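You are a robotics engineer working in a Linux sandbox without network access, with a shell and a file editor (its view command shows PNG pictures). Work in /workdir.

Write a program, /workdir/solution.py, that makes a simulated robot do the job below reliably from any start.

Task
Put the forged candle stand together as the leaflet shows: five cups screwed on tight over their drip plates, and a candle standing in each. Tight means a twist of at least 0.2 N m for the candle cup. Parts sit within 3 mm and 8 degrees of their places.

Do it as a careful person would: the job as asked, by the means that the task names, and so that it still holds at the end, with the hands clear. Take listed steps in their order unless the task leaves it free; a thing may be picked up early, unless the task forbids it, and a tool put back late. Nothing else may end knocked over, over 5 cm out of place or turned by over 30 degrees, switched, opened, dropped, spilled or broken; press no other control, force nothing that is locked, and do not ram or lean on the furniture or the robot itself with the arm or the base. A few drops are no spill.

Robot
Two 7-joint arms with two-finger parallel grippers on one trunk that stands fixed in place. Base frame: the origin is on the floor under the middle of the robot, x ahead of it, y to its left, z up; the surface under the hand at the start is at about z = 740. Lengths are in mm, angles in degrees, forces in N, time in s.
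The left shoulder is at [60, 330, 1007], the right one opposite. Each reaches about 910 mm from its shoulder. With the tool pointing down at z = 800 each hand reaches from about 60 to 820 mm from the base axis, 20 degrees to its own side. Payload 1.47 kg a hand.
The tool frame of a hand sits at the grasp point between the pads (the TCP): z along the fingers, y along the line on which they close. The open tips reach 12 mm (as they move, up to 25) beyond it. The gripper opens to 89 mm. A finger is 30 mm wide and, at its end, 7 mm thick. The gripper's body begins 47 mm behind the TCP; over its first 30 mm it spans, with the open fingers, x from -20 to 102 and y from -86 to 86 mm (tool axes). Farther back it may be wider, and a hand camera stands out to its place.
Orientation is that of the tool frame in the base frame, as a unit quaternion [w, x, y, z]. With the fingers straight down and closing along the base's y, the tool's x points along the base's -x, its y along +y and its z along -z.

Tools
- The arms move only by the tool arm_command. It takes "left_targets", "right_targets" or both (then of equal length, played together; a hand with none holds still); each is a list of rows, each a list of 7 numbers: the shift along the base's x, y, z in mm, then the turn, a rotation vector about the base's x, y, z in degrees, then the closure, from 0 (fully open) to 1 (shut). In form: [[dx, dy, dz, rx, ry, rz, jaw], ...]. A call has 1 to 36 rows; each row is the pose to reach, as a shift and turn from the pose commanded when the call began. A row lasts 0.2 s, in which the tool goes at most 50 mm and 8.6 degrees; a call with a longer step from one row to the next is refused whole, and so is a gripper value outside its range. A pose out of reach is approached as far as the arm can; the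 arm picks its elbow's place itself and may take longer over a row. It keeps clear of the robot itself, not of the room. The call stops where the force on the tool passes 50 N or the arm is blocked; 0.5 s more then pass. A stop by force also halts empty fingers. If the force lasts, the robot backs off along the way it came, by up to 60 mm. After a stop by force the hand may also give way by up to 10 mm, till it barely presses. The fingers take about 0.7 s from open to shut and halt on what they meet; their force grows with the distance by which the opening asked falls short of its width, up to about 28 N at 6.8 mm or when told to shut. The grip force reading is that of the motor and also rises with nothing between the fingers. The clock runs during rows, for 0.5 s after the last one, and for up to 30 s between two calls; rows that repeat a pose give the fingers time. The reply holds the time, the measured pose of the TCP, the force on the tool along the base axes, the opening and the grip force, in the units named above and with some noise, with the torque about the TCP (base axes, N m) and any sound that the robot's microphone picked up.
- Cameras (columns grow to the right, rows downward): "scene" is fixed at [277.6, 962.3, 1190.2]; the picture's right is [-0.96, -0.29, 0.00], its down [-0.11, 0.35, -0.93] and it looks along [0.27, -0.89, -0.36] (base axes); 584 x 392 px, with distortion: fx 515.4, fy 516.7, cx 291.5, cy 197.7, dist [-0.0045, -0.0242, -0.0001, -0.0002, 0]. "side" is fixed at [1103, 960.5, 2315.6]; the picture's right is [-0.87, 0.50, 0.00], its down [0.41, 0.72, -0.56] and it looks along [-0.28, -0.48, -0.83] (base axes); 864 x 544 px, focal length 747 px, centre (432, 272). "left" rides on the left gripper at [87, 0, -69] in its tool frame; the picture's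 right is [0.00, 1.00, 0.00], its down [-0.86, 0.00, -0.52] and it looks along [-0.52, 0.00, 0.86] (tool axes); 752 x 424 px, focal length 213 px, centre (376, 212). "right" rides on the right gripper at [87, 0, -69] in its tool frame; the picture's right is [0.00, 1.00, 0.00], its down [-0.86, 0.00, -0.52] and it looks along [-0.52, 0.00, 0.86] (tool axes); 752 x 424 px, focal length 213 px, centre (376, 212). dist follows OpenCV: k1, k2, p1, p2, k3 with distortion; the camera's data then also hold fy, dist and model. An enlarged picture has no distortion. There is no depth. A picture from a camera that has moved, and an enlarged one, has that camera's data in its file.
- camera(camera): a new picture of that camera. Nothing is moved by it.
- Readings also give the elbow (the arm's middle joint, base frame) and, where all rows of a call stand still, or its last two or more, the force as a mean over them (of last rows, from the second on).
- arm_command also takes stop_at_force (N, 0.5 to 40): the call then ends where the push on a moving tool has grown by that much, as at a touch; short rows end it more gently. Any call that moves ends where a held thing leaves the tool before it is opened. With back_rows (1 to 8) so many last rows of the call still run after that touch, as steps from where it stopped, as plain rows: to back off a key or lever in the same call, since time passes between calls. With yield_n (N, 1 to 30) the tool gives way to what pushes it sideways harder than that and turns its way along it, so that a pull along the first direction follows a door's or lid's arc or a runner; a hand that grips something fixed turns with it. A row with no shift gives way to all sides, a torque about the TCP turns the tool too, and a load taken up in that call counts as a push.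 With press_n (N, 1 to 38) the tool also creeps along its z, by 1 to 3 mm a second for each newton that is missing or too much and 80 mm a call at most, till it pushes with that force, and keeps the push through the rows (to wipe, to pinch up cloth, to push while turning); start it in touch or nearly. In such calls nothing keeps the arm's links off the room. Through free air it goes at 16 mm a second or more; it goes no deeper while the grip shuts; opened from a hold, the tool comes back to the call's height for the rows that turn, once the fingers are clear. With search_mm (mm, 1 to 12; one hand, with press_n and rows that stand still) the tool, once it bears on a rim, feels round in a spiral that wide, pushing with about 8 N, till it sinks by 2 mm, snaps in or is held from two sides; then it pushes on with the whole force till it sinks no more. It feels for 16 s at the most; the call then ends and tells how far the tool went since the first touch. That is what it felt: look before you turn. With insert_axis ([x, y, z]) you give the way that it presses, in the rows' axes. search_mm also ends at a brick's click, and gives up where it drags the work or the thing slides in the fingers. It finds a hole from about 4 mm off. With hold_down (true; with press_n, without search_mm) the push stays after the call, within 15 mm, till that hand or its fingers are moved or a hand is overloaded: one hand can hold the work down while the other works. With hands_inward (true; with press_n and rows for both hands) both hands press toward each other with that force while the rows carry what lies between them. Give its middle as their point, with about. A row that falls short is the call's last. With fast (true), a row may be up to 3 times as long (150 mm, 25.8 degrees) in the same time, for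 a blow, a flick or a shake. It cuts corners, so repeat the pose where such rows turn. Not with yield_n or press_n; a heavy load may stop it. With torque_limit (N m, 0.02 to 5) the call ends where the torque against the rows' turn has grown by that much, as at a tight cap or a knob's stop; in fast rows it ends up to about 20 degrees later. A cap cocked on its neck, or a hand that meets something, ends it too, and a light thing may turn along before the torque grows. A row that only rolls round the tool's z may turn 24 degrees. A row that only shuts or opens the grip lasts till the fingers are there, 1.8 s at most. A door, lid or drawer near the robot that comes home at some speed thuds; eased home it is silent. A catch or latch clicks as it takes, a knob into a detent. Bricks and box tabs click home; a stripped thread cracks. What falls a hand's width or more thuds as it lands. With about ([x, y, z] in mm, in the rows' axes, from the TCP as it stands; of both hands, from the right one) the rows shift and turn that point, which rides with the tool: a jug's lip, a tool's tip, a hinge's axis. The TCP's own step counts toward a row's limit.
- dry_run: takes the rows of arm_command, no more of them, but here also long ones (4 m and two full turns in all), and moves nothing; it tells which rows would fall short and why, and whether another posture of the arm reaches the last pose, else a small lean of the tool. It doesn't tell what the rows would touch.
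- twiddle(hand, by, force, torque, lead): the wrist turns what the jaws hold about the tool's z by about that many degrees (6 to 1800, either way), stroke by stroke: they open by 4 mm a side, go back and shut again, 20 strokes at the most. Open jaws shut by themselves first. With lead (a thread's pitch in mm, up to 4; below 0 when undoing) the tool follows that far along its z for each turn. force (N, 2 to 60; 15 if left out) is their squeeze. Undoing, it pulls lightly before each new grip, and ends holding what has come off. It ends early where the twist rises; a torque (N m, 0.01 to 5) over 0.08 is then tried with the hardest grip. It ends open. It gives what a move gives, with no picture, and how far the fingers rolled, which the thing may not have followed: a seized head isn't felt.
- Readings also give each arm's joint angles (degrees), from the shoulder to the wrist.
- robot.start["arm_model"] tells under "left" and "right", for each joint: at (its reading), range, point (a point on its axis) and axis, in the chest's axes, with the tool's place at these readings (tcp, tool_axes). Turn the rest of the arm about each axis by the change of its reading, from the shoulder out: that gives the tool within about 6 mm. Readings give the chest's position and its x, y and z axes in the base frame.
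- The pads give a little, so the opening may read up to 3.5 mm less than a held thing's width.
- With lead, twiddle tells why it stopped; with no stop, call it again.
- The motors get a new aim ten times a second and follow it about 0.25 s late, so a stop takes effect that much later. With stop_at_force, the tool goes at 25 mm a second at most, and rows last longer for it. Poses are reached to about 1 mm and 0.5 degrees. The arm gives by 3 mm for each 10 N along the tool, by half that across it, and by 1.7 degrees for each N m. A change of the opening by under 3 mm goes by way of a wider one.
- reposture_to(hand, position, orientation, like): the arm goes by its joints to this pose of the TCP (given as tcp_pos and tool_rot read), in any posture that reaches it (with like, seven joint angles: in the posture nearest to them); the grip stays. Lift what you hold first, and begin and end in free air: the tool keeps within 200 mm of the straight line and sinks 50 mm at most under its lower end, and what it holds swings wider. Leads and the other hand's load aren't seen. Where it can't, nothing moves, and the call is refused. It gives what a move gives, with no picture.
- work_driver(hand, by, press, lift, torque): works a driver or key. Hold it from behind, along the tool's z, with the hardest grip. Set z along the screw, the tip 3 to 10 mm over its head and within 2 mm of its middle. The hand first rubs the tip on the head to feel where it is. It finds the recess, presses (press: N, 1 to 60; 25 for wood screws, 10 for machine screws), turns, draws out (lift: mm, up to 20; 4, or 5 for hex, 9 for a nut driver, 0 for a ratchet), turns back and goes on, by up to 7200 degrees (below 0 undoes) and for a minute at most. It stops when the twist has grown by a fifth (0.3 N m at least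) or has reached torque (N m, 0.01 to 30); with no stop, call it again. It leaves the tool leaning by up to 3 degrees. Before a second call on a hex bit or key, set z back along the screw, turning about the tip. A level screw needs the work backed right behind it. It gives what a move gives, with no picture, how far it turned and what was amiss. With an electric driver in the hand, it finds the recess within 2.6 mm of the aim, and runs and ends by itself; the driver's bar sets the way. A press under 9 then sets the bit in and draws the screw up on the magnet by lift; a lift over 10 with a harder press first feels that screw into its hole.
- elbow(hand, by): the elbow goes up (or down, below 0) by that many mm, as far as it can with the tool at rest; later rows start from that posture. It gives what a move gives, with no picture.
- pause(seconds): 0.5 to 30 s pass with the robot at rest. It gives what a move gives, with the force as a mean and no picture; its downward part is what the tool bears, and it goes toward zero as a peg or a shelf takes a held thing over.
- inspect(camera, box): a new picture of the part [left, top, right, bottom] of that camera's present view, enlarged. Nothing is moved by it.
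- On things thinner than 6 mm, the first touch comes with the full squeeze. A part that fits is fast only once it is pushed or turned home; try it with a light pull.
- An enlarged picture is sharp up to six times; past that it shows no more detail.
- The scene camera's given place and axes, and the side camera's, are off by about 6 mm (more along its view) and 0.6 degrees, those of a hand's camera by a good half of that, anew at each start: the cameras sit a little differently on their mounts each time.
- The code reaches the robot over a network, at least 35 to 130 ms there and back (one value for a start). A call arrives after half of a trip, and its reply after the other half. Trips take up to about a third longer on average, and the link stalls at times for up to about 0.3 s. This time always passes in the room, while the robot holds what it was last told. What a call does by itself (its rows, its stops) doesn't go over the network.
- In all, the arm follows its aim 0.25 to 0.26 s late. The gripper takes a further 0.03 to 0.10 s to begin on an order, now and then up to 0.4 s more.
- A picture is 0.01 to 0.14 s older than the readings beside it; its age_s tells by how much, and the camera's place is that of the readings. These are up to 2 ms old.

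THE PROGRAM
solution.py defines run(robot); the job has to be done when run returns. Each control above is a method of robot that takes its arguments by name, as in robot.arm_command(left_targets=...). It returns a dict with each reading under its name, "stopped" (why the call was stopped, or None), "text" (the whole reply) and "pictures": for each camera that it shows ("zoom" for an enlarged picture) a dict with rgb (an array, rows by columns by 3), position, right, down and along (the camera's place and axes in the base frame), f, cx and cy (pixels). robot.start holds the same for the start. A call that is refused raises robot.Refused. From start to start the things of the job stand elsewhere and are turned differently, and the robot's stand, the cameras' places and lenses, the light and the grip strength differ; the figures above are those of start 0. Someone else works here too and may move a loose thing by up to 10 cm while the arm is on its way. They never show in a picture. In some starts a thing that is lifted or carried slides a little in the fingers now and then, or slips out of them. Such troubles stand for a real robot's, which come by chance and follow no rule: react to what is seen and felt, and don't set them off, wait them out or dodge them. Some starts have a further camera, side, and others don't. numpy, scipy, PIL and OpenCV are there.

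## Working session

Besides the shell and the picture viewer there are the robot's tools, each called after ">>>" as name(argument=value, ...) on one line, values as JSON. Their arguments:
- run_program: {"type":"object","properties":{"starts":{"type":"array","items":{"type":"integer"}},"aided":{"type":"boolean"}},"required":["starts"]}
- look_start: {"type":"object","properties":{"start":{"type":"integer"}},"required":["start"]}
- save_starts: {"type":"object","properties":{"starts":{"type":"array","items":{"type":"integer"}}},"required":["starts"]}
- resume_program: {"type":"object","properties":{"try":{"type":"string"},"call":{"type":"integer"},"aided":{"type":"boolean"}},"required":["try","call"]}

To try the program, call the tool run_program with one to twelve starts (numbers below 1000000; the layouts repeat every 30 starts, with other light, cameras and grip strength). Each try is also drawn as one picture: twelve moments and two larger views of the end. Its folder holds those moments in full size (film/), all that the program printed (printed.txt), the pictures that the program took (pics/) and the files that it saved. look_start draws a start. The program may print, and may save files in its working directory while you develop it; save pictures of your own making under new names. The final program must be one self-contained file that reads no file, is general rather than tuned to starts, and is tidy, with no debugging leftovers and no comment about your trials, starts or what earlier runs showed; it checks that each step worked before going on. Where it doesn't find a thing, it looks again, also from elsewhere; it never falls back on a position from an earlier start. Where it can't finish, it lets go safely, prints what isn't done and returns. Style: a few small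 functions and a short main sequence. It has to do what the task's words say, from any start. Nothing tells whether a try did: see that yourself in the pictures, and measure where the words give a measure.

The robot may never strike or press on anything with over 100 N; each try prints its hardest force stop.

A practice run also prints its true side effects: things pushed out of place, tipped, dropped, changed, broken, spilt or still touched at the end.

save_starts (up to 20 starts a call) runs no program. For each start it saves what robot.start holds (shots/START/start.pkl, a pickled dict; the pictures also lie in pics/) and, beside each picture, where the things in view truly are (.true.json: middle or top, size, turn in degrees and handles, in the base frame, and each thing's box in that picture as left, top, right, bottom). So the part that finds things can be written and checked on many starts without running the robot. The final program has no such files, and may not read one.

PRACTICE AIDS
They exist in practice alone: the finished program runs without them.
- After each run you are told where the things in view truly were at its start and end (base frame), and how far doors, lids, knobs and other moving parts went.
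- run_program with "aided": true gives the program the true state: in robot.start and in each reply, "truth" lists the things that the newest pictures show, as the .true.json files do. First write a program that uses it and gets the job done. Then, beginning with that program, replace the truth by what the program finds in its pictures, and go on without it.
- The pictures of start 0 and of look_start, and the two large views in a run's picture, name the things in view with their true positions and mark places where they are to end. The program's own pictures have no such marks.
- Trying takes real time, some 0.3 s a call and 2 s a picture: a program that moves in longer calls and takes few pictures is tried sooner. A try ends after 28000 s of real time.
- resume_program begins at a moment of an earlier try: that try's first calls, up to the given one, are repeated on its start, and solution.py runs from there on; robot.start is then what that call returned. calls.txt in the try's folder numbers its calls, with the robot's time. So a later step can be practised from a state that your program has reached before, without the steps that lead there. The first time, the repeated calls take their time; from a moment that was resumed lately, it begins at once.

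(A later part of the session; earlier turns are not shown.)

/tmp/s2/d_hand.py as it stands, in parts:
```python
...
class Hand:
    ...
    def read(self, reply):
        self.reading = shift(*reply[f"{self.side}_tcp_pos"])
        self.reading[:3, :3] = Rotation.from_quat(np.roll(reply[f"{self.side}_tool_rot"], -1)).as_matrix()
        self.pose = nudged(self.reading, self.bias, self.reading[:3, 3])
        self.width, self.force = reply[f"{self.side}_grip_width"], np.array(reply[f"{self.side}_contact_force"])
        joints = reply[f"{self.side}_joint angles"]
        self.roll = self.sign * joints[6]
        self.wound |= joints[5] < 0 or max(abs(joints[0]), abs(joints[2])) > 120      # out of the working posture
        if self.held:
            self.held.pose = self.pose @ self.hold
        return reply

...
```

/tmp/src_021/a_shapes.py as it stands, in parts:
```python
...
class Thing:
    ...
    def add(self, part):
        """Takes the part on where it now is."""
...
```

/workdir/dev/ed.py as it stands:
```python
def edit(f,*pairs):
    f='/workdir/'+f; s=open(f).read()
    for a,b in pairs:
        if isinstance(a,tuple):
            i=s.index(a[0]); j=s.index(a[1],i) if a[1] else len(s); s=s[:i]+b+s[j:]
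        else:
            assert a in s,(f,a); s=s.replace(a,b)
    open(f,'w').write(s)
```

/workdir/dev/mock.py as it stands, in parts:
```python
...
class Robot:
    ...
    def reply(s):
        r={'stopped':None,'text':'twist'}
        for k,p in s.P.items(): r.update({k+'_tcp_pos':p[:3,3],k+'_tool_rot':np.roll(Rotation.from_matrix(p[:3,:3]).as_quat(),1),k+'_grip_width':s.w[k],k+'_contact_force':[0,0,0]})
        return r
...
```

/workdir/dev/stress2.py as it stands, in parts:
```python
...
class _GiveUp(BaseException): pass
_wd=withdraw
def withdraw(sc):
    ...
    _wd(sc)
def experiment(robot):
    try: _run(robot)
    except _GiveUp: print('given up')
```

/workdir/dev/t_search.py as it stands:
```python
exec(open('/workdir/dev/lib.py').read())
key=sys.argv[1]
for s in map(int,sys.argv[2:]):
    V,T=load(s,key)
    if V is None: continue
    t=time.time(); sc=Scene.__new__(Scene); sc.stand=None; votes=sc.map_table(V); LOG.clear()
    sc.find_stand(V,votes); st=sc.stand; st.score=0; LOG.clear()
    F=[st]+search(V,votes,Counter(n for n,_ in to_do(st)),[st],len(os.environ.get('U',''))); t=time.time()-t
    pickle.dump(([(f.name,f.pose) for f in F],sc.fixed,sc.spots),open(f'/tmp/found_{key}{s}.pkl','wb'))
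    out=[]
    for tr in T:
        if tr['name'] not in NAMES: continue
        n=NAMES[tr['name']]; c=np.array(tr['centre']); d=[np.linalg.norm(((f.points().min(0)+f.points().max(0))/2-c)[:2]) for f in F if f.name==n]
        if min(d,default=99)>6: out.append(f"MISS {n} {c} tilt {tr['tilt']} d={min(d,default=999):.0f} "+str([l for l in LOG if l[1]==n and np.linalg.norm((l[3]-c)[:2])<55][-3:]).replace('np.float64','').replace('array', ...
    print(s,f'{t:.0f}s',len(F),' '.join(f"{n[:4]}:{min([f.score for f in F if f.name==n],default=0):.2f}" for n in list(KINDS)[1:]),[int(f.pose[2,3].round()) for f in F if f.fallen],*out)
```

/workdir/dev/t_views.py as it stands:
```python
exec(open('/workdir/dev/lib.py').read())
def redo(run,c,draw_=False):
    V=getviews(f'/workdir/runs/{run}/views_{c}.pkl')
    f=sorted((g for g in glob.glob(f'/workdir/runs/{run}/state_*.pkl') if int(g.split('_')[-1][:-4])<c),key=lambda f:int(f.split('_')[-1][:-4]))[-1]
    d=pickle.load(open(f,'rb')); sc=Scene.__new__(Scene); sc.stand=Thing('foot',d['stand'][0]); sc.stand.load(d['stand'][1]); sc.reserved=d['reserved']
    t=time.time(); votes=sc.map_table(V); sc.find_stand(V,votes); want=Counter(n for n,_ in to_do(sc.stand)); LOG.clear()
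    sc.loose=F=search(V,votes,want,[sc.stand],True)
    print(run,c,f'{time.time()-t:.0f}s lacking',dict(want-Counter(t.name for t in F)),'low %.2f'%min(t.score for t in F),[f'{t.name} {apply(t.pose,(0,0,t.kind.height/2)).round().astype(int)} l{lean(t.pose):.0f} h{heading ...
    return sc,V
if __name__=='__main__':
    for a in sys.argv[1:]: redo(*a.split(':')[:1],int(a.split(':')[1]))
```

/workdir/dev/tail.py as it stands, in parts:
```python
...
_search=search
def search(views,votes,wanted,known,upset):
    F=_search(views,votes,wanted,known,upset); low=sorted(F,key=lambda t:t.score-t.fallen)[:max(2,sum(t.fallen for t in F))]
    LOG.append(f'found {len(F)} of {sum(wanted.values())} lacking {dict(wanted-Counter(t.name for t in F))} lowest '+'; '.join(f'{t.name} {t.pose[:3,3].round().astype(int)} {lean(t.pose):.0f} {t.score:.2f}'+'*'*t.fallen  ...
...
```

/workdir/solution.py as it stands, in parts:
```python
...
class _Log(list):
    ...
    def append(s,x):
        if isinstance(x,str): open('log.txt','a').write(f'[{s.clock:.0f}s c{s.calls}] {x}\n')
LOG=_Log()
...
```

```bash
cd /workdir; sed -i 's/def search(views,votes,wanted,known,upset):/def search(views,votes,wanted,known,upset,fa):/; s/F=_search(views,votes,wanted,known,upset);/F=_search(views,votes,wanted,known,upset,fa);/' dev/tail.py
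sed -i "s/len(os.environ.get('U',''))); t=/len(os.environ.get('U','')),.72); t=/" dev/t_search.py; sed -i 's/\[sc.stand\],True)/[sc.stand],True,.72)/' dev/t_views.py
python3 - <<'E'
s=open('/workdir/dev/stress2.py').read()
a=s.index('_wd=withdraw'); b=s.index('def experiment')
open('/workdir/dev/stress2.py','w').write(s[:a]+s[b:])
E
grep -h "found" runs/04[05689]*/log.txt | grep -o " [01]\.[0-9][0-9]\*\?" | sort | uniq -c | head -20
(timeout 200 python3 dev/t_chain.py 1 14 near candle > /tmp/c1.txt 2>&1 &  timeout 200 python3 dev/t_chain.py 2 14 near cup plate > /tmp/c2.txt 2>&1; wait); cat /tmp/c1.txt /tmp/c2.txt
```

```text
      2  0.64*
      1  0.66*
      1  0.72
      1  0.76
      1  0.77
      1  0.79
      2  0.80
      1  0.81
      1  0.81*
      2  0.82*
      2  0.83
      2  0.83*
      1  0.84
      4  0.84*
      1  0.85*
      3  0.86*
      1  0.87
      3  0.87*
      4  0.88
      1  0.88*
2 040_start66 candle [645. 111.] rel [225.  71.] OK shove:candle | move up 5s
4 041_start70 candle [418.  -7.] rel [ 35. -90.] OK shove:candle | up 3s
5 045_start74 candle [327.  17.] rel [-55.  97.] OK shove:candle | move up 8s
6 041_start83 candle [ 444. -186.] rel [  -2. -137.] OK shove:candle | move up 5s
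7 045_start87 candle [ 432. -170.] rel [  30. -108.] OK shove:candle | shove:candle | shove:candle | move up 65s
11 040_start62 candle [452. -11.] rel [ 75. -70.] OK shove:candle | shove:candle | shove:candle | up 72s
14 [(('candle', True, False), 8), (('candle', True, True), 6)]
5 041_start75 cup [ 313. -138.] rel [ -84. -119.] OK shove:cup | shove:cup | move up 35s
7 040_start62 cup [395. 194.] rel [ 17. 134.] OK shove:cup | up 4s
14 [(('cup', True, False), 5), (('cup', True, True), 2), (('plate', True, False), 6), (('plate', True, True), 1)]
```

```bash
cd /workdir; sh dev/final.sh; awk 'length>120' solution.py; grep -n "LOG\|_tb\|open(\|pickle" solution.py; wc -l solution.py; python3 -m pyflakes solution.py 2>&1 | head; python3 - <<'E'
import ast,re
s=open('/workdir/solution.py').read(); t=ast.parse(s)
names=set()
for n in ast.walk(t):
    if isinstance(n,(ast.FunctionDef,ast.ClassDef)): names.add(n.name)
    if isinstance(n,ast.Name) and isinstance(n.ctx,ast.Store): names.add(n.id)
    if isinstance(n,ast.Attribute) and isinstance(n.ctx,ast.Store): names.add(n.attr)
    if isinstance(n,ast.alias): names.add((n.asname or n.name))
print([n for n in names if len(re.findall(r'\b'+n+r'\b',s))<2])
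used={n.attr for n in ast.walk(t) if isinstance(n,ast.Attribute) and isinstance(n.ctx,ast.Load)}
print({n.attr for n in ast.walk(t) if isinstance(n,ast.Attribute) and isinstance(n.ctx,ast.Store)}-used)
for f in ast.walk(t):
    if isinstance(f,ast.FunctionDef):
        st={n.id for n in ast.walk(f) if isinstance(n,ast.Name) and isinstance(n.ctx,ast.Store)}|{a.arg for a in f.args.args}
        ld={n.id for n in ast.walk(f) if isinstance(n,ast.Name) and isinstance(n.ctx,ast.Load)}
        if st-ld-{'_','self'}: print(f.name,st-ld-{'_','self'})
E
cat src/a_shapes.py src/b_vision.py
```

```text
1604 solution.py
python3.13: No module named pyflakes
['run']
{'force'}
"""Puts the forged candle stand together: foot, stack, drip plates, cups and candles.

Lengths are in mm and angles in degrees. A pose is a 4 x 4 matrix in the base frame.
"""
from collections import Counter, namedtuple
from contextlib import suppress
from functools import lru_cache
from itertools import product
from operator import itemgetter

import cv2
import numpy as np
from scipy import ndimage
from scipy.spatial import cKDTree
from scipy.spatial.transform import Rotation

TABLE = 740.
UP = np.array([0., 0., 1.])
NOTHING = np.zeros((0, 3))
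first = itemgetter(0)


class Trouble(Exception):
    """A step did not work."""


# ---------------------------------------------------------------- poses

def shift(x=0., y=0., z=0.):
    pose = np.eye(4)
    pose[:3, 3] = x, y, z
    return pose


def spin(x=0., y=0., z=0.):
    pose = np.eye(4)
    pose[:3, :3] = cv2.Rodrigues(np.radians([x, y, z]))[0]
    return pose


def apply(pose, points):
    return np.asarray(points) @ pose[:3, :3].T + pose[:3, 3]


def nudged(pose, step, pivot):
    """The pose shifted by step[:3] and turned by step[3:] about the pivot."""
    return shift(*(pivot + step[:3])) @ spin(*step[3:]) @ shift(*-pivot) @ pose


def step_between(a, b):
    turn = Rotation.from_matrix(b[:3, :3] @ a[:3, :3].T).as_rotvec(degrees=True)
    return np.r_[b[:3, 3] - a[:3, 3], turn]


def unit(v):
    return v / (np.linalg.norm(v, axis=-1, keepdims=True) + 1e-9)


def heading(v):
    return np.degrees(np.arctan2(v[1], v[0]))


def wrap(angle, period=360):
    return (angle + period / 2) % period - period / 2


def aim(point, yaw, tilt=0):
    """A tool pose: fingers down and camera toward the yaw, then the fingers tilted that way."""
    return shift(*point) @ spin(z=yaw) @ spin(y=-tilt) @ spin(x=180)


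def backed(tool, distance=60):
    return tool @ shift(z=-distance)


def lean(pose):
    return np.degrees(np.arccos(np.clip(pose[2, 2], -1, 1)))


# ---------------------------------------------------------------- the parts

def mesh(grid, spacing=2):
    """Samples on the edges of a tube of rings: point, tangent, both face normals, kind of edge.

    The kind is 1 for a sharp edge, 0 for one that shows only as an outline, -1 for a hollow one.
    """
    after = np.roll(grid, -1, 1)
    normal = unit(np.cross(after[:-1] - grid[1:], after[1:] - grid[:-1]))
    padded = np.concatenate([0 * normal[:1], normal, 0 * normal[:1]])
    a, b, one, other = (np.vstack([t.reshape(-1, 3) for t in pair]) for pair in (
        (grid, grid[:-1]), (after, grid[1:]), (padded[:-1], normal), (padded[1:], np.roll(normal, 1, 1))))
    kind = np.where(np.sum(np.cross(one, other) * (b - a), 1) > 1e-6, -1, np.sum(one * other, 1) < .85)
    count = (np.linalg.norm(b - a, axis=1) / spacing + 1).astype(int)
    part = np.concatenate([(np.arange(n) + .5) / n for n in count])[:, None]
    a, b, one, other, kind = (np.repeat(t, count, 0) for t in (a, b, one, other, kind))
    return np.c_[a + part * (b - a), unit(b - a), one, other, kind]


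def lathe(*profile, at=np.eye(4), sides=48):
    """A round body from (radius, height) pairs."""
    angle = np.linspace(0, 2 * np.pi, sides, endpoint=False)
    return mesh(np.array([apply(at, np.c_[r * np.cos(angle), r * np.sin(angle), z + 0 * angle]) for r, z in profile]))


def block(*profile, spacing=2):
    """A square-edged body from (half length, half width, height) triples."""
    return mesh(np.array([[(x, y, z), (-x, y, z), (-x, -y, z), (x, -y, z)] for x, y, z in profile], float), spacing)


def stud(at):
    return lathe((3, 0), (3, 8.7), (2.1, 10), at=at)


def scrolled_arm(span, rise, scroll, radius, hole):
    """A hub, and on each side a bent bar with a scroll and a seat."""
    mouth = np.add(hole, 1.2)
    parts = [block((*hole, 0), (15, 15, 0), (15, 15, 16), (11, 11, 16), (*mouth, 16), (*hole, 14.8))]
    bend, section = rise - 11, [(y, 2.5) for y in np.linspace(8.5, -8.5, 5)] + [(-8.5, -2.5), (8.5, -2.5)]
    arc = [(15, 2.5, 0)] + [(span - bend + bend * np.sin(a), 2.5 + bend - bend * np.cos(a), a)
                            for a in np.linspace(0, np.pi / 2, 7)]
    for side in (spin(), spin(z=180)):
        parts += [mesh(np.array([apply(side, [(x - t * np.sin(a), y, z + t * np.cos(a))
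                                              for y, t in section]) for x, z, a in arc])),
                  lathe((radius - 2.5, -5.5), (radius, -5.5), (radius, 5.5), (radius - 2.5, 5.5),
                        at=side @ shift(*scroll) @ spin(x=90)),
                  lathe((11.5, -4), (11.5, 0), (3, 0), at=side @ shift(span, 0, rise)),
                  stud(side @ shift(span, 0, rise))]
    return np.vstack(parts)


# A part is gripped at grip over its base, where it has that width; the fingertips may go depth lower.
Kind = namedtuple("Kind", "edges colour height width grip depth")
KINDS = {
    "foot": Kind(np.vstack([lathe((80, 0), (80, 9.2), (17, 19)), lathe((17, 19), (17, 24), (8, 24)),
                            block((6, 4, 24), (6, 4, 178), (3, 3, 188)), stud(shift(z=191))]),
                 "iron", 201, 10, 155, 16),
    "sleeve": Kind(lathe((7.5, 0), (14.9, 0), (15.9, 1), (15.9, 6), (14.5, 6.1), (14.5, 55.9), (15.9, 56), (15.9, 61),
                         (14.9, 62), (7.5, 62)), "iron", 62, 32, 58, 14),
    "long arm": Kind(scrolled_arm(125, 46, (82, 0, 23), 14.75, (6.5, 4.5)), "iron", 16, 30, 13, 10.5),
    "collar": Kind(lathe((8.7, 0), (12.5, 0), (15.7, 3.5), (17.6, 8.5), (18, 13), (17.6, 17.5), (15.7, 22.5),
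                         (12.5, 26), (8.7, 26), (7.7, 25)), "brass", 26, 36, 13, 10),
    "short arm": Kind(scrolled_arm(88, 40, (51, 0, 19), 12, (4.5, 6.5)), "iron", 16, 30, 13, 10.5),
    "spindle": Kind(lathe((8.7, 0), (13.7, 0), (13.7, 5), (11, 6), (9.8, 17), (12, 23), (9.8, 29), (11, 40), (13.7, 41),
                          (13.7, 46), (8.7, 46), (7.7, 45)), "steel", 46, 27, 43, 13),
    "plate": Kind(lathe((3.4, 0), (10, 0), (19, 2.6), (26.5, 6.6), (26.5, 8), (19, 4.1), (10, 1.5), (3.4, 1.5)),
                  "copper", 8, 53, 7.3, 11),
    "cup": Kind(lathe((3, 0), (11, 0), (11, 6), (13.6, 12), (13.6, 31), (15, 33), (15, 34), (12.25, 34), (11.05, 32.8)),
                "iron", 34, 29, 29, 15),
    "candle": Kind(lathe((9.8, 0), (10.6, 1.5), (10.6, 80), (8.2, 86), (.8, 93), (.8, 100), sides=24),
                   "wax", 92, 21, 60, 18),
}
PEG_PLACES = [shift(x, y, 8) for x, y in ((-90, -40), (0, -40), (90, -40), (-45, 40), (45, 40))]
PEGS = np.vstack([lathe((11.5, 0), (11.5, 8), (2.8, 8), (2.8, 16), (1.5, 18), at=at, sides=24) for at in PEG_PLACES])
BOARD = np.vstack([block((115, 65, 0), (115, 65, 8), (1, 1, 8)), PEGS,      # with the rims of the plates on it
                   *(lathe((26.5, 14.6), (26.5, 16), (19, 12), at=at) for at in PEG_PLACES)])
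RACK = block((140, 25, 0), (140, 25, 24), (1, 1, 24))
POST_TOP = block((6, 4, 178), (3, 3, 188), spacing=.3)
STACK = {"sleeve": 24, "long arm": 86, "collar": 102, "short arm": 128, "spindle": 144}
SEATS = {"long arm": (125, 46), "short arm": (88, 40)}
REVERSIBLE = ("sleeve", "collar", "spindle")


class Thing:
    """A part, or the stand with all that is on it."""

    def __init__(self, name, pose, fallen=False):
        self.name, self.pose, self.kind, self.fallen = name, pose, KINDS[name], fallen
        self.load([])

    def load(self, parts):
        """Records the parts on it, as their names and places in its own axes."""
        self.parts, self.edges, self.outline = parts, self.kind.edges, OUTLINES[self.name]
        for name, place in parts:
            edges = KINDS[name].edges.copy()
            edges[:, :12] = (edges[:, :12].reshape(-1, 3) @ place[:3, :3].T).reshape(-1, 12)
            edges[:, :3] += place[:3, 3]
            self.edges, self.outline = np.r_[self.edges, edges], np.r_[self.outline, apply(place, OUTLINES[name])]

    def points(self):
        return apply(self.pose, self.outline)

    def exposed(self):
        """Its edges, less those of a standing candle that a rack or a cup may hide."""
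        return self.edges[self.edges[:, 2] > 20] if self.name == "candle" and lean(self.pose) < 30 else self.edges

    def places(self, name):
        return [place for other, place in self.parts if other == name]

    def has(self, name, place):
        return any(np.linalg.norm((other - place)[:2, 3]) < 30 for other in self.places(name))


def thinned(points, spacing):
    return points[np.unique(np.round(points / spacing), axis=0, return_index=True)[1]]


OUTLINES = {name: thinned(kind.edges[:, :3], 4.5) for name, kind in KINDS.items()}


def fingertip(width):
    """How far the fingers reach beyond the TCP at this opening."""
    return np.sqrt(55 ** 2 - (35.5 - .491 * (89 - width)) ** 2) - 30


@lru_cache(None)
def gripper(width):
    """Boxes (low corner, high corner) round the fingers, their links, the body and the camera, in tool axes."""
    half, tip = width / 2, fingertip(width)
    finger = np.array([[(-15.5, half, tip - 14), (15.5, half + 9, tip)],
                       [(-15.5, half, -35), (15.5, half + 18, tip - 14)],
                       [(-18, half, -80), (18, 52 + .38 * width, -35)]])
    body = [[(-20, -52, -80), (33, 52, -47)], [(-57, -52, -140), (38, 52, -80)], [(-48, -48, -290), (48, 48, -140)]]
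    camera = [[(70, -15, -100), (110, 15, -62)], [(36, -15, -125), (95, 15, -90)]]
    return np.r_[finger, np.sort(finger * (1, -1, 1), 1), body, camera]


# ---------------------------------------------------------------- pictures

CAMERA = shift(86.63, .05, -69.25) @ spin(y=-31.14) @ spin(z=90)


class View:
    """A picture from a hand camera, with the error of the camera's mount taken out."""

    def __init__(self, picture, mount, width):
        self.rgb, self.f, self.width = picture["rgb"], picture["f"], width
        self.middle = np.array([picture["cx"], picture["cy"]]) - .5
        self.given = np.eye(4)
        self.given[:3] = np.array([picture[k] for k in ("right", "down", "along", "position")]).T
        self.tool = self.given @ np.linalg.inv(CAMERA)
        self.correct(mount)
        self.fields = {}

    def correct(self, mount):
        pose = self.given @ shift(*mount[:3]) @ spin(*mount[3:])
        self.eye, self.axes = pose[:3, 3], pose[:3, :3]

    def pixel(self, points):
        ray = (points - self.eye) @ self.axes
        return (ray[..., :2] / np.maximum(ray[..., 2:], 1) * self.f + self.middle).astype("f4")

    def shows(self, points):
        """Which points are in the picture and not behind the gripper."""
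        uv = self.pixel(points)
        rays = apply(np.linalg.inv(self.tool), points) - CAMERA[:3, 3]
        cuts = (gripper(self.width)[:7, :, None] - CAMERA[:3, 3]) / rays
        behind = np.any(cuts.min(1).max(2) < np.minimum(cuts.max(1).min(2), 1), 0) & (rays[:, 0] < 0)
        return np.all((uv > 2) & (uv < np.array(self.rgb.shape[1::-1]) - 3), 1) & ~behind

    def field(self, blur):
        """Direction of the edges as a doubled angle; its length tells how they stand out."""
        if blur not in self.fields:
            image = cv2.GaussianBlur(np.sqrt(self.rgb.astype("f4") + 4), (0, 0), .6 + .4 * blur)
            gx, gy = cv2.Sobel(image, cv2.CV_32F, 1, 0), cv2.Sobel(image, cv2.CV_32F, 0, 1)
            xx, yy, xy = (cv2.transform(a * b, np.ones((1, 3))) for a, b in ((gx, gx), (gy, gy), (gx, gy)))
            scale = np.sqrt((xx + yy + 1e-6) * (cv2.GaussianBlur(xx + yy, (0, 0), 2.5 + blur) + 6 / (1 + blur)))
            self.fields[blur] = cv2.GaussianBlur(np.dstack([(xx - yy) / scale, 2 * xy / scale]), (0, 0), .4 + .7 * blur)
        return self.fields[blur]


def visible(edges, pose, view, blockers):
    """Points and tangents of the edges that should show in the view."""
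    to_eye = apply(np.linalg.inv(pose), view.eye) - edges[:, :3]
    one, other = (np.einsum("ij,ij->i", edges[:, k:k + 3], to_eye) > 0 for k in (6, 9))
    points = apply(pose, edges[:, :3])
    some = np.flatnonzero(np.where(edges[:, 12] > 0, one | other, (one != other) & (edges[:, 12] == 0)))
    some = some[view.shows(points[some])]
    beside = apply(pose, edges[some, :3] + 2 * unit(edges[some, 6:9] + edges[some, 9:12]))
    depth = np.linalg.norm(points - view.eye, axis=1)
    cell = (view.pixel(np.r_[beside, points]) * depth.mean() / view.f / 2.5).clip(0, 999).astype(int) @ (1, 1000)
    cell = np.unique(cell, return_inverse=True)[1]
    nearest = np.full(len(cell), np.inf)
    np.minimum.at(nearest, cell[len(some):], depth)
    some = some[depth[some] < nearest[cell[:len(some)]] + 10]
    if len(blockers):
        steps = np.minimum(np.arange(12, 300, 2.5), depth[some, None])
        rays = points[some, None] + unit(view.eye - points[some])[:, None] * steps[..., None]
        some = some[~np.isin(*(np.floor(p / 4.5).astype(int) @ (1, 1000, 1000000) for p in (rays, blockers))).any(1)]
    return points[some], edges[some, 3:6] @ pose[:3, :3].T


def matcher(edges, pose, pivot, views, blockers, blur):
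    """A function that rates small steps from the pose by how well the edges lie on those of the views."""
    terms, total = [], 0
    for view in views:
        points, tangents = visible(edges, pose, view, blockers)
        if len(points) < 10:
            continue
        some = np.linspace(0, len(points) - 1, min(len(points), 80 + 400 // len(views))).astype(int)
        points, tangents = points[some], tangents[some]
        uv = view.pixel(points)
        u, v = unit(view.pixel(points + .5 * tangents) - uv).T
        moves = np.r_[np.eye(3)[:, None] + 0 * points, np.cross(np.radians(np.eye(3))[:, None], points - pivot)]
        slope = (view.pixel(points + moves) - view.pixel(points - moves)) / 2
        pixels = blur * view.f / np.linalg.norm(pivot - view.eye)
        terms.append((view.field(min((0, 2, 4, 8), key=lambda b: abs(b - pixels))), uv, slope.reshape(6, -1),
                      np.c_[v * v - u * u, -2 * u * v].ravel()))
        total += len(points)

    def rate(steps):
        score = np.zeros(len(steps))
        for field, uv, slope, direction in terms:
            where = (steps.astype("f4") @ slope).reshape(len(steps), -1, 2) + uv
            score += cv2.remap(field, where, None, cv2.INTER_LINEAR).reshape(len(steps), -1) @ direction
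        return score / max(total, 1)
    return rate


def fit(edges, pose, views, spread, blockers=NOTHING, blurs=(1, .4, 0), axes=np.eye(3), size=100, trust=0):
    """The pose within the spread (three shifts, three turns, along the axes) that fits the views, and its score.

    Going to the end of a spread costs so much trust.
    """
    rng = np.random.default_rng(0)
    pivot = apply(pose, edges[:, :3].mean(0))
    basis = np.kron(np.eye(2), axes.T) * np.array(spread, float)[:, None]
    crowd, best = rng.uniform(-1, 1, (4 * size, 6)), np.zeros(6)
    crowd[0] = 0
    for blur in blurs:
        middle = best @ basis
        crowd = np.r_[crowd, rng.uniform(-.4, .4, (size, 6))]       # the first guess stays in the race
        rate = matcher(edges, nudged(pose, middle, pivot), pivot + middle[:3], views, blockers, blur)
        score = rate(crowd @ basis - middle) - trust * np.sum(crowd ** 2, 1)
        for _ in range(10):
            order = np.argsort(-score)[:size]
            crowd, score = crowd[order], score[order]
            a, b, c = rng.integers(size, size=(3, size))
            trial = np.clip(crowd[a // 2] + .6 * (crowd[b] - crowd[c]) + rng.normal(0, .002, (size, 6)), -1, 1)
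            crowd = np.r_[crowd, trial]
            score = np.r_[score, rate(trial @ basis - middle) - trust * np.sum(trial ** 2, 1)]
        best = crowd[score.argmax()]
    return nudged(pose, best @ basis, pivot), score.max()


def fit_turned(edges, pose, views, spread, blurs):
    """The fit of an upright shape that looks the same from both ends, however it is turned."""
    return max((fit(edges, pose @ spin(z=turn), views, (spread, spread, 0, 0, 0, 10), blurs=blurs, size=50)
                for turn in range(-90, 90, 15)), key=itemgetter(1))
```

```bash
cd /workdir; python3 - <<'E'
import sys; sys.path.insert(0,'dev')
from ed import edit
edit('src/d_hand.py',
('''        self.width, self.force = reply[f"{self.side}_grip_width"], np.array(reply[f"{self.side}_contact_force"])
        joints = reply[f"{self.side}_joint angles"]
''','''        self.width, joints = reply[f"{self.side}_grip_width"], reply[f"{self.side}_joint angles"]
        self.force = np.array(reply[f"{self.side}_contact_force"]); LOG.append(None)
'''))
E
sh dev/final.sh; awk 'length>120' solution.py; grep -n "LOG\|_tb\|\.force\|\.score" solution.py; cp solution.py dev/keep/final_b.py; rm -rf dev/keep/src_b; cp -r src dev/keep/src_b; df -h /workdir | tail -1
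```

```text
/dev/vda        252G   14G   68G  17% /
```

>>> run_program(starts=[99,100,101,102,103,104,105,106,107])

```text
start 99: the program ran to its end; ended at 1638 s after 672 calls; force stops 0; side effects: none; picture: runs/051_start99/film.png
truly, at the start (base frame, mm): candle stand foot middle [737.0, -33.0, 840.0], turned -91.0 degrees; twisted sleeve middle [703.0, 152.0, 771.0], turned -115.0 degrees; long scrolled arm middle [814.0, 260.0, 768.0], turned 115.0 degrees; brass collar middle [522.0, -73.0, 753.0], turned -134.0 degrees; short scrolled arm middle [563.0, 339.0, 765.0], turned -110.0 degrees; bright spindle middle [664.0, 331.0, 763.0], turned -179.0 degrees; drip plate middle [568.0, -208.0, 760.0], turned -79.0 degrees; candle middle [410.0, 329.0, 791.0], turned -81.0 degrees; drip plate middle [585.0, -296.0, 760.0], turned -79.0 degrees; candle middle [419.0, 273.0, 791.0], turned -81.0 degrees; drip plate middle [601.0, -384.0, 760.0], turned -79.0 degrees; candle middle [427.0, 218.0, 791.0], turned -81.0 degrees; drip plate middle [655.0, -237.0, 760.0], turned -79.0 degrees; candle middle [436.0, 163.0, 791.0], turned -81.0 degrees; drip plate middle [672.0, -325.0, 760.0], turned -79.0 degrees; candle middle [444.0, 107.0, 791.0], turned -81.0 degrees
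truly, at the end (base frame, mm): candle stand foot middle [419.0, -20.0, 840.0], turned -149.0 degrees; twisted sleeve middle [418.0, -21.0, 795.0], turned -130.0 degrees; long scrolled arm middle [419.0, -20.0, 854.0], turned -149.0 degrees; brass collar middle [418.0, -20.0, 855.0], turned -133.0 degrees; short scrolled arm middle [419.0, -20.0, 893.0], turned 121.0 degrees; bright spindle middle [418.0, -19.0, 907.0], turned 91.0 degrees; drip plate middle [418.0, -20.0, 934.0], turned -44.0 degrees; candle middle [419.0, -20.0, 990.0], turned -124.0 degrees; drip plate middle [463.0, -95.0, 912.0], turned -4.0 degrees; candle middle [463.0, -96.0, 968.0], turned -83.0 degrees; drip plate middle [312.0, -84.0, 876.0], turned -19.0 degrees; candle middle [374.0, 56.0, 968.0], turned -79.0 degrees; drip plate middle [374.0, 55.0, 912.0], turned -14.0 degrees; candle middle [311.0, -84.0, 932.0], turned -91.0 degrees; drip plate middle [526.0, 44.0, 876.0], turned -33.0 degrees; candle middle [526.0, 44.0, 932.0], turned -50.0 degrees
Trouble: the spindle left the fingers
Trouble: stopped in row 2 (left hand): the held thing left the tool; the commanded pose is now the measured one
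Trouble: the cup left the fingers
Trouble: the cup left the fingers
Trouble: stopped in row 2 (right hand): the held thing left the tool; the commanded pose is now the measured one
The candle stand is together.

start 100: the program ran to its end; ended at 1310 s after 492 calls; force stops 0; side effects: none; picture: runs/051_start100/film.png
truly, at the start (base frame, mm): candle stand foot middle [440.0, 169.0, 840.0], turned 9.0 degrees; twisted sleeve middle [840.0, 432.0, 771.0], turned 34.0 degrees; long scrolled arm middle [773.0, 442.0, 768.0], turned -94.0 degrees; brass collar middle [670.0, 36.0, 753.0], turned 147.0 degrees; short scrolled arm middle [686.0, 408.0, 765.0], turned 77.0 degrees; bright spindle middle [587.0, 465.0, 763.0], turned -96.0 degrees; drip plate middle [661.0, -67.0, 760.0], turned -70.0 degrees; candle middle [526.0, 536.0, 791.0], turned -104.0 degrees; drip plate middle [692.0, -151.0, 760.0], turned -70.0 degrees; candle middle [513.0, 482.0, 791.0], turned -104.0 degrees; drip plate middle [724.0, -236.0, 760.0], turned -70.0 degrees; candle middle [500.0, 428.0, 791.0], turned -104.0 degrees; drip plate middle [751.0, -81.0, 760.0], turned -70.0 degrees; candle middle [486.0, 373.0, 791.0], turned -104.0 degrees; drip plate middle [783.0, -166.0, 760.0], turned -70.0 degrees; candle middle [473.0, 319.0, 791.0], turned -104.0 degrees
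truly, at the end (base frame, mm): candle stand foot middle [376.0, 87.0, 840.0], turned 9.0 degrees; twisted sleeve middle [377.0, 86.0, 795.0], turned 38.0 degrees; long scrolled arm middle [376.0, 87.0, 854.0], turned -171.0 degrees; brass collar middle [376.0, 87.0, 855.0], turned 150.0 degrees; short scrolled arm middle [376.0, 87.0, 893.0], turned -81.0 degrees; bright spindle middle [376.0, 88.0, 907.0], turned -147.0 degrees; drip plate middle [376.0, 87.0, 934.0], turned -75.0 degrees; candle middle [376.0, 87.0, 990.0], turned -171.0 degrees; drip plate middle [362.0, 173.0, 912.0], turned -23.0 degrees; candle middle [363.0, 174.0, 968.0], turned -157.0 degrees; drip plate middle [253.0, 67.0, 876.0], turned -37.0 degrees; candle middle [390.0, 0.0, 968.0], turned 176.0 degrees; drip plate middle [389.0, 1.0, 912.0], turned -36.0 degrees; candle middle [500.0, 108.0, 932.0], turned -155.0 degrees; drip plate middle [498.0, 107.0, 876.0], turned -95.0 degrees; candle middle [252.0, 67.0, 932.0], turned 175.0 degrees
Trouble: the post is not where it was
The candle stand is together.

start 101: the program ran to its end; ended at 1252 s after 500 calls; force stops 0; side effects: none; picture: runs/051_start101/film.png
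truly, at the start (base frame, mm): candle stand foot middle [454.0, -36.0, 840.0], turned -153.0 degrees; twisted sleeve middle [761.0, 64.0, 771.0], turned -23.0 degrees; long scrolled arm middle [814.0, 277.0, 768.0], turned -101.0 degrees; brass collar middle [477.0, 160.0, 753.0], turned -110.0 degrees; short scrolled arm middle [680.0, 327.0, 765.0], turned -106.0 degrees; bright spindle middle [493.0, 394.0, 763.0], turned -15.0 degrees; drip plate middle [612.0, -212.0, 760.0], turned -90.0 degrees; candle middle [556.0, 380.0, 791.0], turned -85.0 degrees; drip plate middle [612.0, -302.0, 760.0], turned -90.0 degrees; candle middle [561.0, 324.0, 791.0], turned -85.0 degrees; drip plate middle [613.0, -392.0, 760.0], turned -90.0 degrees; candle middle [565.0, 269.0, 791.0], turned -85.0 degrees; drip plate middle [692.0, -257.0, 760.0], turned -90.0 degrees; candle middle [570.0, 213.0, 791.0], turned -85.0 degrees; drip plate middle [693.0, -347.0, 760.0], turned -90.0 degrees; candle middle [574.0, 157.0, 791.0], turned -85.0 degrees
truly, at the end (base frame, mm): candle stand foot middle [434.0, -18.0, 840.0], turned -153.0 degrees; twisted sleeve middle [434.0, -17.0, 795.0], turned -48.0 degrees; long scrolled arm middle [434.0, -18.0, 854.0], turned -154.0 degrees; brass collar middle [434.0, -17.0, 855.0], turned -137.0 degrees; short scrolled arm middle [434.0, -18.0, 893.0], turned 116.0 degrees; bright spindle middle [434.0, -18.0, 907.0], turned -80.0 degrees; drip plate middle [434.0, -18.0, 934.0], turned -74.0 degrees; candle middle [434.0, -18.0, 990.0], turned -134.0 degrees; drip plate middle [396.0, 61.0, 912.0], turned -19.0 degrees; candle middle [395.0, 61.0, 968.0], turned -74.0 degrees; drip plate middle [322.0, -73.0, 876.0], turned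 -33.0 degrees; candle middle [472.0, -97.0, 968.0], turned -91.0 degrees; drip plate middle [473.0, -96.0, 912.0], turned -18.0 degrees; candle middle [546.0, 38.0, 932.0], turned -76.0 degrees; drip plate middle [546.0, 37.0, 876.0], turned -48.0 degrees; candle middle [322.0, -73.0, 932.0], turned -107.0 degrees
Trouble: the post is not where it was
The candle stand is together.

start 102: the program ran to its end; ended at 1395 s after 558 calls; force stops 0; side effects: none; picture: runs/051_start102/film.png
truly, at the start (base frame, mm): candle stand foot middle [700.0, 20.0, 840.0], turned -143.0 degrees; twisted sleeve middle [521.0, 225.0, 771.0], turned 0.0 degrees; long scrolled arm middle [759.0, 311.0, 768.0], turned -93.0 degrees; brass collar middle [533.0, 48.0, 753.0], turned -9.0 degrees; short scrolled arm middle [704.0, 365.0, 765.0], turned -89.0 degrees; bright spindle middle [884.0, 140.0, 763.0], turned 63.0 degrees; drip plate middle [624.0, -159.0, 760.0], turned -99.0 degrees; candle middle [362.0, 314.0, 791.0], turned -71.0 degrees; drip plate middle [610.0, -248.0, 760.0], turned -99.0 degrees; candle middle [380.0, 261.0, 791.0], turned -71.0 degrees; drip plate middle [596.0, -337.0, 760.0], turned -99.0 degrees; candle middle [399.0, 208.0, 791.0], turned -71.0 degrees; drip plate middle [696.0, -216.0, 760.0], turned -99.0 degrees; candle middle [418.0, 156.0, 791.0], turned -71.0 degrees; drip plate middle [682.0, -305.0, 760.0], turned -99.0 degrees; candle middle [436.0, 103.0, 791.0], turned -71.0 degrees
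truly, at the end (base frame, mm): candle stand foot middle [421.0, -39.0, 840.0], turned -143.0 degrees; twisted sleeve middle [421.0, -38.0, 795.0], turned -40.0 degrees; long scrolled arm middle [421.0, -39.0, 854.0], turned -144.0 degrees; brass collar middle [422.0, -39.0, 855.0], turned -9.0 degrees; short scrolled arm middle [421.0, -39.0, 893.0], turned 126.0 degrees; bright spindle middle [421.0, -39.0, 907.0], turned 35.0 degrees; drip plate middle [421.0, -39.0, 934.0], turned -78.0 degrees; candle middle [422.0, -39.0, 990.0], turned -95.0 degrees; drip plate middle [370.0, 32.0, 912.0], turned -37.0 degrees; candle middle [369.0, 33.0, 968.0], turned -93.0 degrees; drip plate middle [321.0, -113.0, 876.0], turned -31.0 degrees; candle middle [473.0, -110.0, 968.0], turned -123.0 degrees; drip plate middle [472.0, -110.0, 912.0], turned -138.0 degrees; candle middle [523.0, 35.0, 932.0], turned -94.0 degrees; drip plate middle [521.0, 35.0, 876.0], turned -60.0 degrees; candle middle [321.0, -113.0, 932.0], turned -94.0 degrees
Trouble: the cup left the fingers
Trouble: stopped in row 1 (right hand): the held thing left the tool; the commanded pose is now the measured one
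The candle stand is together.

start 103: the program ran to its end; ended at 1690 s after 707 calls; force stops 0; side effects: none; picture: runs/051_start103/film.png
truly, at the start (base frame, mm): candle stand foot middle [647.0, 151.0, 840.0], turned -87.0 degrees; twisted sleeve middle [451.0, 295.0, 771.0], turned 22.0 degrees; long scrolled arm middle [696.0, 588.0, 768.0], turned 80.0 degrees; brass collar middle [448.0, 521.0, 753.0], turned -102.0 degrees; short scrolled arm middle [793.0, 125.0, 765.0], turned 83.0 degrees; bright spindle middle [729.0, 366.0, 763.0], turned -27.0 degrees; drip plate middle [682.0, -82.0, 760.0], turned -87.0 degrees; candle middle [537.0, 513.0, 791.0], turned -79.0 degrees; drip plate middle [686.0, -171.0, 760.0], turned -87.0 degrees; candle middle [548.0, 458.0, 791.0], turned -79.0 degrees; drip plate middle [690.0, -261.0, 760.0], turned -87.0 degrees; candle middle [558.0, 403.0, 791.0], turned -79.0 degrees; drip plate middle [764.0, -123.0, 760.0], turned -87.0 degrees; candle middle [569.0, 348.0, 791.0], turned -79.0 degrees; drip plate middle [768.0, -213.0, 760.0], turned -87.0 degrees; candle middle [580.0, 293.0, 791.0], turned -79.0 degrees
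truly, at the end (base frame, mm): candle stand foot middle [436.0, -17.0, 840.0], turned -88.0 degrees; twisted sleeve middle [437.0, -17.0, 795.0], turned -21.0 degrees; long scrolled arm middle [437.0, -17.0, 854.0], turned -88.0 degrees; brass collar middle [436.0, -17.0, 855.0], turned -179.0 degrees; short scrolled arm middle [437.0, -17.0, 893.0], turned -178.0 degrees; bright spindle middle [436.0, -17.0, 907.0], turned 77.0 degrees; drip plate middle [437.0, -16.0, 934.0], turned -69.0 degrees; candle middle [437.0, -17.0, 990.0], turned -99.0 degrees; drip plate middle [525.0, -13.0, 912.0], turned -70.0 degrees; candle middle [525.0, -13.0, 968.0], turned -166.0 degrees; drip plate middle [350.0, -20.0, 912.0], turned -43.0 degrees; candle middle [349.0, -20.0, 968.0], turned 163.0 degrees; drip plate middle [440.0, -142.0, 876.0], turned 110.0 degrees; candle middle [440.0, -142.0, 932.0], turned -92.0 degrees; drip plate middle [433.0, 108.0, 876.0], turned -144.0 degrees; candle middle [432.0, 109.0, 932.0], turned -69.0 degrees
Trouble: the spindle left the fingers
Trouble: the cup left the fingers
Trouble: the cup left the fingers
Trouble: stopped in row 1 (right hand): the held thing left the tool; the commanded pose is now the measured one
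The candle stand is together.

start 104: the program ran to its end; ended at 1430 s after 596 calls; force stops 0; side effects: none; picture: runs/051_start104/film.png
truly, at the start (base frame, mm): candle stand foot middle [684.0, -4.0, 840.0], turned 176.0 degrees; twisted sleeve middle [524.0, 128.0, 771.0], turned -114.0 degrees; long scrolled arm middle [715.0, 236.0, 768.0], turned 103.0 degrees; brass collar middle [762.0, 432.0, 753.0], turned -55.0 degrees; short scrolled arm middle [910.0, 363.0, 765.0], turned -115.0 degrees; bright spindle middle [341.0, 174.0, 763.0], turned -116.0 degrees; drip plate middle [688.0, -139.0, 760.0], turned -97.0 degrees; candle middle [525.0, 432.0, 791.0], turned -90.0 degrees; drip plate middle [677.0, -228.0, 760.0], turned -97.0 degrees; candle middle [525.0, 376.0, 791.0], turned -90.0 degrees; drip plate middle [665.0, -317.0, 760.0], turned -97.0 degrees; candle middle [525.0, 320.0, 791.0], turned -90.0 degrees; drip plate middle [762.0, -193.0, 760.0], turned -97.0 degrees; candle middle [525.0, 264.0, 791.0], turned -90.0 degrees; drip plate middle [750.0, -283.0, 760.0], turned -97.0 degrees; candle middle [525.0, 208.0, 791.0], turned -90.0 degrees
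truly, at the end (base frame, mm): candle stand foot middle [380.0, -77.0, 840.0], turned 176.0 degrees; twisted sleeve middle [380.0, -76.0, 795.0], turned -120.0 degrees; long scrolled arm middle [380.0, -77.0, 854.0], turned 176.0 degrees; brass collar middle [380.0, -78.0, 855.0], turned -118.0 degrees; short scrolled arm middle [380.0, -77.0, 893.0], turned 86.0 degrees; bright spindle middle [380.0, -77.0, 907.0], turned -139.0 degrees; drip plate middle [380.0, -77.0, 934.0], turned -71.0 degrees; candle middle [380.0, -78.0, 990.0], turned -153.0 degrees; drip plate middle [386.0, 10.0, 912.0], turned -57.0 degrees; candle middle [387.0, 11.0, 968.0], turned 176.0 degrees; drip plate middle [375.0, -164.0, 912.0], turned -48.0 degrees; candle middle [373.0, -165.0, 968.0], turned -109.0 degrees; drip plate middle [505.0, -84.0, 876.0], turned -110.0 degrees; candle middle [505.0, -85.0, 932.0], turned -93.0 degrees; drip plate middle [256.0, -69.0, 876.0], turned -101.0 degrees; candle middle [256.0, -69.0, 932.0], turned -109.0 degrees
Trouble: the long arm is not where it was
Trouble: the short arm left the fingers
The candle stand is together.

start 105: the program ran to its end; ended at 1568 s after 476 calls; force stops 0; side effects: none; picture: runs/051_start105/film.png
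truly, at the start (base frame, mm): candle stand foot middle [680.0, -9.0, 840.0], turned 71.0 degrees; twisted sleeve middle [559.0, 189.0, 771.0], turned -98.0 degrees; long scrolled arm middle [718.0, 352.0, 768.0], turned 12.0 degrees; brass collar middle [747.0, 186.0, 753.0], turned 94.0 degrees; short scrolled arm middle [707.0, 485.0, 765.0], turned -170.0 degrees; bright spindle middle [889.0, 151.0, 763.0], turned -25.0 degrees; drip plate middle [718.0, -180.0, 760.0], turned -94.0 degrees; candle middle [485.0, 383.0, 791.0], turned -102.0 degrees; drip plate middle [712.0, -269.0, 760.0], turned -94.0 degrees; candle middle [473.0, 328.0, 791.0], turned -102.0 degrees; drip plate middle [706.0, -359.0, 760.0], turned -94.0 degrees; candle middle [462.0, 273.0, 791.0], turned -102.0 degrees; drip plate middle [794.0, -230.0, 760.0], turned -94.0 degrees; candle middle [451.0, 218.0, 791.0], turned -102.0 degrees; drip plate middle [788.0, -320.0, 760.0], turned -94.0 degrees; candle middle [440.0, 164.0, 791.0], turned -102.0 degrees
truly, at the end (base frame, mm): candle stand foot middle [398.0, -21.0, 840.0], turned 69.0 degrees; twisted sleeve middle [399.0, -22.0, 795.0], turned -134.0 degrees; long scrolled arm middle [398.0, -21.0, 854.0], turned -112.0 degrees; brass collar middle [399.0, -22.0, 855.0], turned 55.0 degrees; short scrolled arm middle [399.0, -21.0, 893.0], turned 158.0 degrees; bright spindle middle [398.0, -21.0, 907.0], turned -59.0 degrees; drip plate middle [399.0, -21.0, 934.0], turned -70.0 degrees; candle middle [399.0, -21.0, 990.0], turned -151.0 degrees; drip plate middle [318.0, 12.0, 912.0], turned -81.0 degrees; candle middle [318.0, 12.0, 968.0], turned 164.0 degrees; drip plate middle [444.0, 95.0, 876.0], turned -36.0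 degrees; candle middle [480.0, -55.0, 968.0], turned -77.0 degrees; drip plate middle [480.0, -54.0, 912.0], turned 159.0 degrees; candle middle [445.0, 95.0, 932.0], turned -106.0 degrees; drip plate middle [352.0, -137.0, 876.0], turned 145.0 degrees; candle middle [351.0, -138.0, 932.0], turned -166.0 degrees
The candle stand is together.

start 106: the program ran to its end; ended at 1245 s after 481 calls; force stops 0; side effects: none; picture: runs/051_start106/film.png
truly, at the start (base frame, mm): candle stand foot middle [502.0, 154.0, 840.0], turned -175.0 degrees; twisted sleeve middle [572.0, -26.0, 771.0], turned -172.0 degrees; long scrolled arm middle [705.0, 429.0, 768.0], turned 88.0 degrees; brass collar middle [678.0, 203.0, 753.0], turned 124.0 degrees; short scrolled arm middle [819.0, 201.0, 765.0], turned -97.0 degrees; bright spindle middle [545.0, 393.0, 763.0], turned 78.0 degrees; drip plate middle [655.0, -50.0, 760.0], turned -90.0 degrees; candle middle [470.0, 533.0, 791.0], turned -89.0 degrees; drip plate middle [655.0, -140.0, 760.0], turned -90.0 degrees; candle middle [470.0, 477.0, 791.0], turned -89.0 degrees; drip plate middle [655.0, -230.0, 760.0], turned -90.0 degrees; candle middle [471.0, 421.0, 791.0], turned -89.0 degrees; drip plate middle [735.0, -95.0, 760.0], turned -90.0 degrees; candle middle [472.0, 365.0, 791.0], turned -89.0 degrees; drip plate middle [735.0, -185.0, 760.0], turned -90.0 degrees; candle middle [472.0, 309.0, 791.0], turned -89.0 degrees
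truly, at the end (base frame, mm): candle stand foot middle [404.0, 43.0, 840.0], turned -176.0 degrees; twisted sleeve middle [404.0, 43.0, 795.0], turned -154.0 degrees; long scrolled arm middle [404.0, 43.0, 854.0], turned 4.0 degrees; brass collar middle [405.0, 43.0, 855.0], turned 86.0 degrees; short scrolled arm middle [404.0, 43.0, 893.0], turned -86.0 degrees; bright spindle middle [405.0, 43.0, 907.0], turned 37.0 degrees; drip plate middle [405.0, 43.0, 934.0], turned -117.0 degrees; candle middle [405.0, 44.0, 990.0], turned -160.0 degrees; drip plate middle [399.0, 130.0, 912.0], turned -41.0 degrees; candle middle [399.0, 131.0, 968.0], turned -161.0 degrees; drip plate middle [411.0, -45.0, 912.0], turned -56.0 degrees; candle middle [411.0, -45.0, 968.0], turned -175.0 degrees; drip plate middle [528.0, 52.0, 876.0], turned -71.0 degrees; candle middle [529.0, 51.0, 932.0], turned -160.0 degrees; drip plate middle [281.0, 35.0, 876.0], turned -57.0 degrees; candle middle [280.0, 34.0, 932.0], turned -100.0 degrees
The candle stand is together.

start 107: the program ran to its end; ended at 1606 s after 648 calls; force stops 0; side effects: none; picture: runs/051_start107/film.png
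truly, at the start (base frame, mm): candle stand foot middle [622.0, 75.0, 840.0], turned -87.0 degrees; twisted sleeve middle [672.0, -122.0, 771.0], turned 87.0 degrees; long scrolled arm middle [905.0, 206.0, 768.0], turned 57.0 degrees; brass collar middle [754.0, 230.0, 753.0], turned 79.0 degrees; short scrolled arm middle [658.0, 372.0, 765.0], turned -9.0 degrees; bright spindle middle [784.0, 296.0, 763.0], turned -21.0 degrees; drip plate middle [700.0, -183.0, 760.0], turned -99.0 degrees; candle middle [422.0, 352.0, 791.0], turned -73.0 degrees; drip plate middle [686.0, -272.0, 760.0], turned -99.0 degrees; candle middle [438.0, 298.0, 791.0], turned -73.0 degrees; drip plate middle [672.0, -361.0, 760.0], turned -99.0 degrees; candle middle [455.0, 245.0, 791.0], turned -73.0 degrees; drip plate middle [772.0, -240.0, 760.0], turned -99.0 degrees; candle middle [471.0, 191.0, 791.0], turned -73.0 degrees; drip plate middle [758.0, -329.0, 760.0], turned -99.0 degrees; candle middle [487.0, 138.0, 791.0], turned -73.0 degrees
truly, at the end (base frame, mm): candle stand foot middle [459.0, -61.0, 840.0], turned -86.0 degrees; twisted sleeve middle [459.0, -61.0, 795.0], turned 112.0 degrees; long scrolled arm middle [459.0, -61.0, 854.0], turned -86.0 degrees; brass collar middle [460.0, -60.0, 855.0], turned 48.0 degrees; short scrolled arm middle [459.0, -61.0, 893.0], turned 4.0 degrees; bright spindle middle [459.0, -61.0, 907.0], turned -62.0 degrees; drip plate middle [459.0, -60.0, 934.0], turned -80.0 degrees; candle middle [459.0, -61.0, 990.0], turned -119.0 degrees; drip plate middle [546.0, -55.0, 912.0], turned -70.0 degrees; candle middle [547.0, -55.0, 968.0], turned -86.0 degrees; drip plate middle [372.0, -67.0, 912.0], turned -57.0 degrees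; candle middle [372.0, -66.0, 968.0], turned -104.0 degrees; drip plate middle [468.0, -186.0, 876.0], turned -125.0 degrees; candle middle [469.0, -185.0, 932.0], turned -118.0 degrees; drip plate middle [451.0, 63.0, 876.0], turned -24.0 degrees; candle middle [450.0, 64.0, 932.0], turned -98.0 degrees
Trouble: the post is not where it was
Trouble: the candle left the fingers
The candle stand is together.
```

```bash
cd /workdir; head -5 runs/051_start99/calls.txt | cut -c1-250; for s in 99 102 103 104 107; do echo == $s; grep -n -i "left the tool" runs/051_start$s/calls.txt | cut -c1-220; done; ls runs/051_start99 runs/051_start99/pics | head -30
```

```text
1 1.0 s arm_command
2 1.8 s arm_command
3 5.5 s reposture_to
4 9.3 s reposture_to
5 12.3 s arm_command
== 99
== 102
== 103
== 104
== 107
runs/051_start99:
calls.txt
film
film.png
pics
printed.txt
solution.py

runs/051_start99/pics:
000_left.json
000_left.png
000_right.json
000_right.png
000_scene.json
000_scene.png
000_side.json
000_side.png
009_left.json
009_left.png
011_left.json
011_left.png
014_left.json
014_left.png
016_left.json
016_left.png
019_left.json
019_left.png
021_left.json
021_left.png
023_left.json
```

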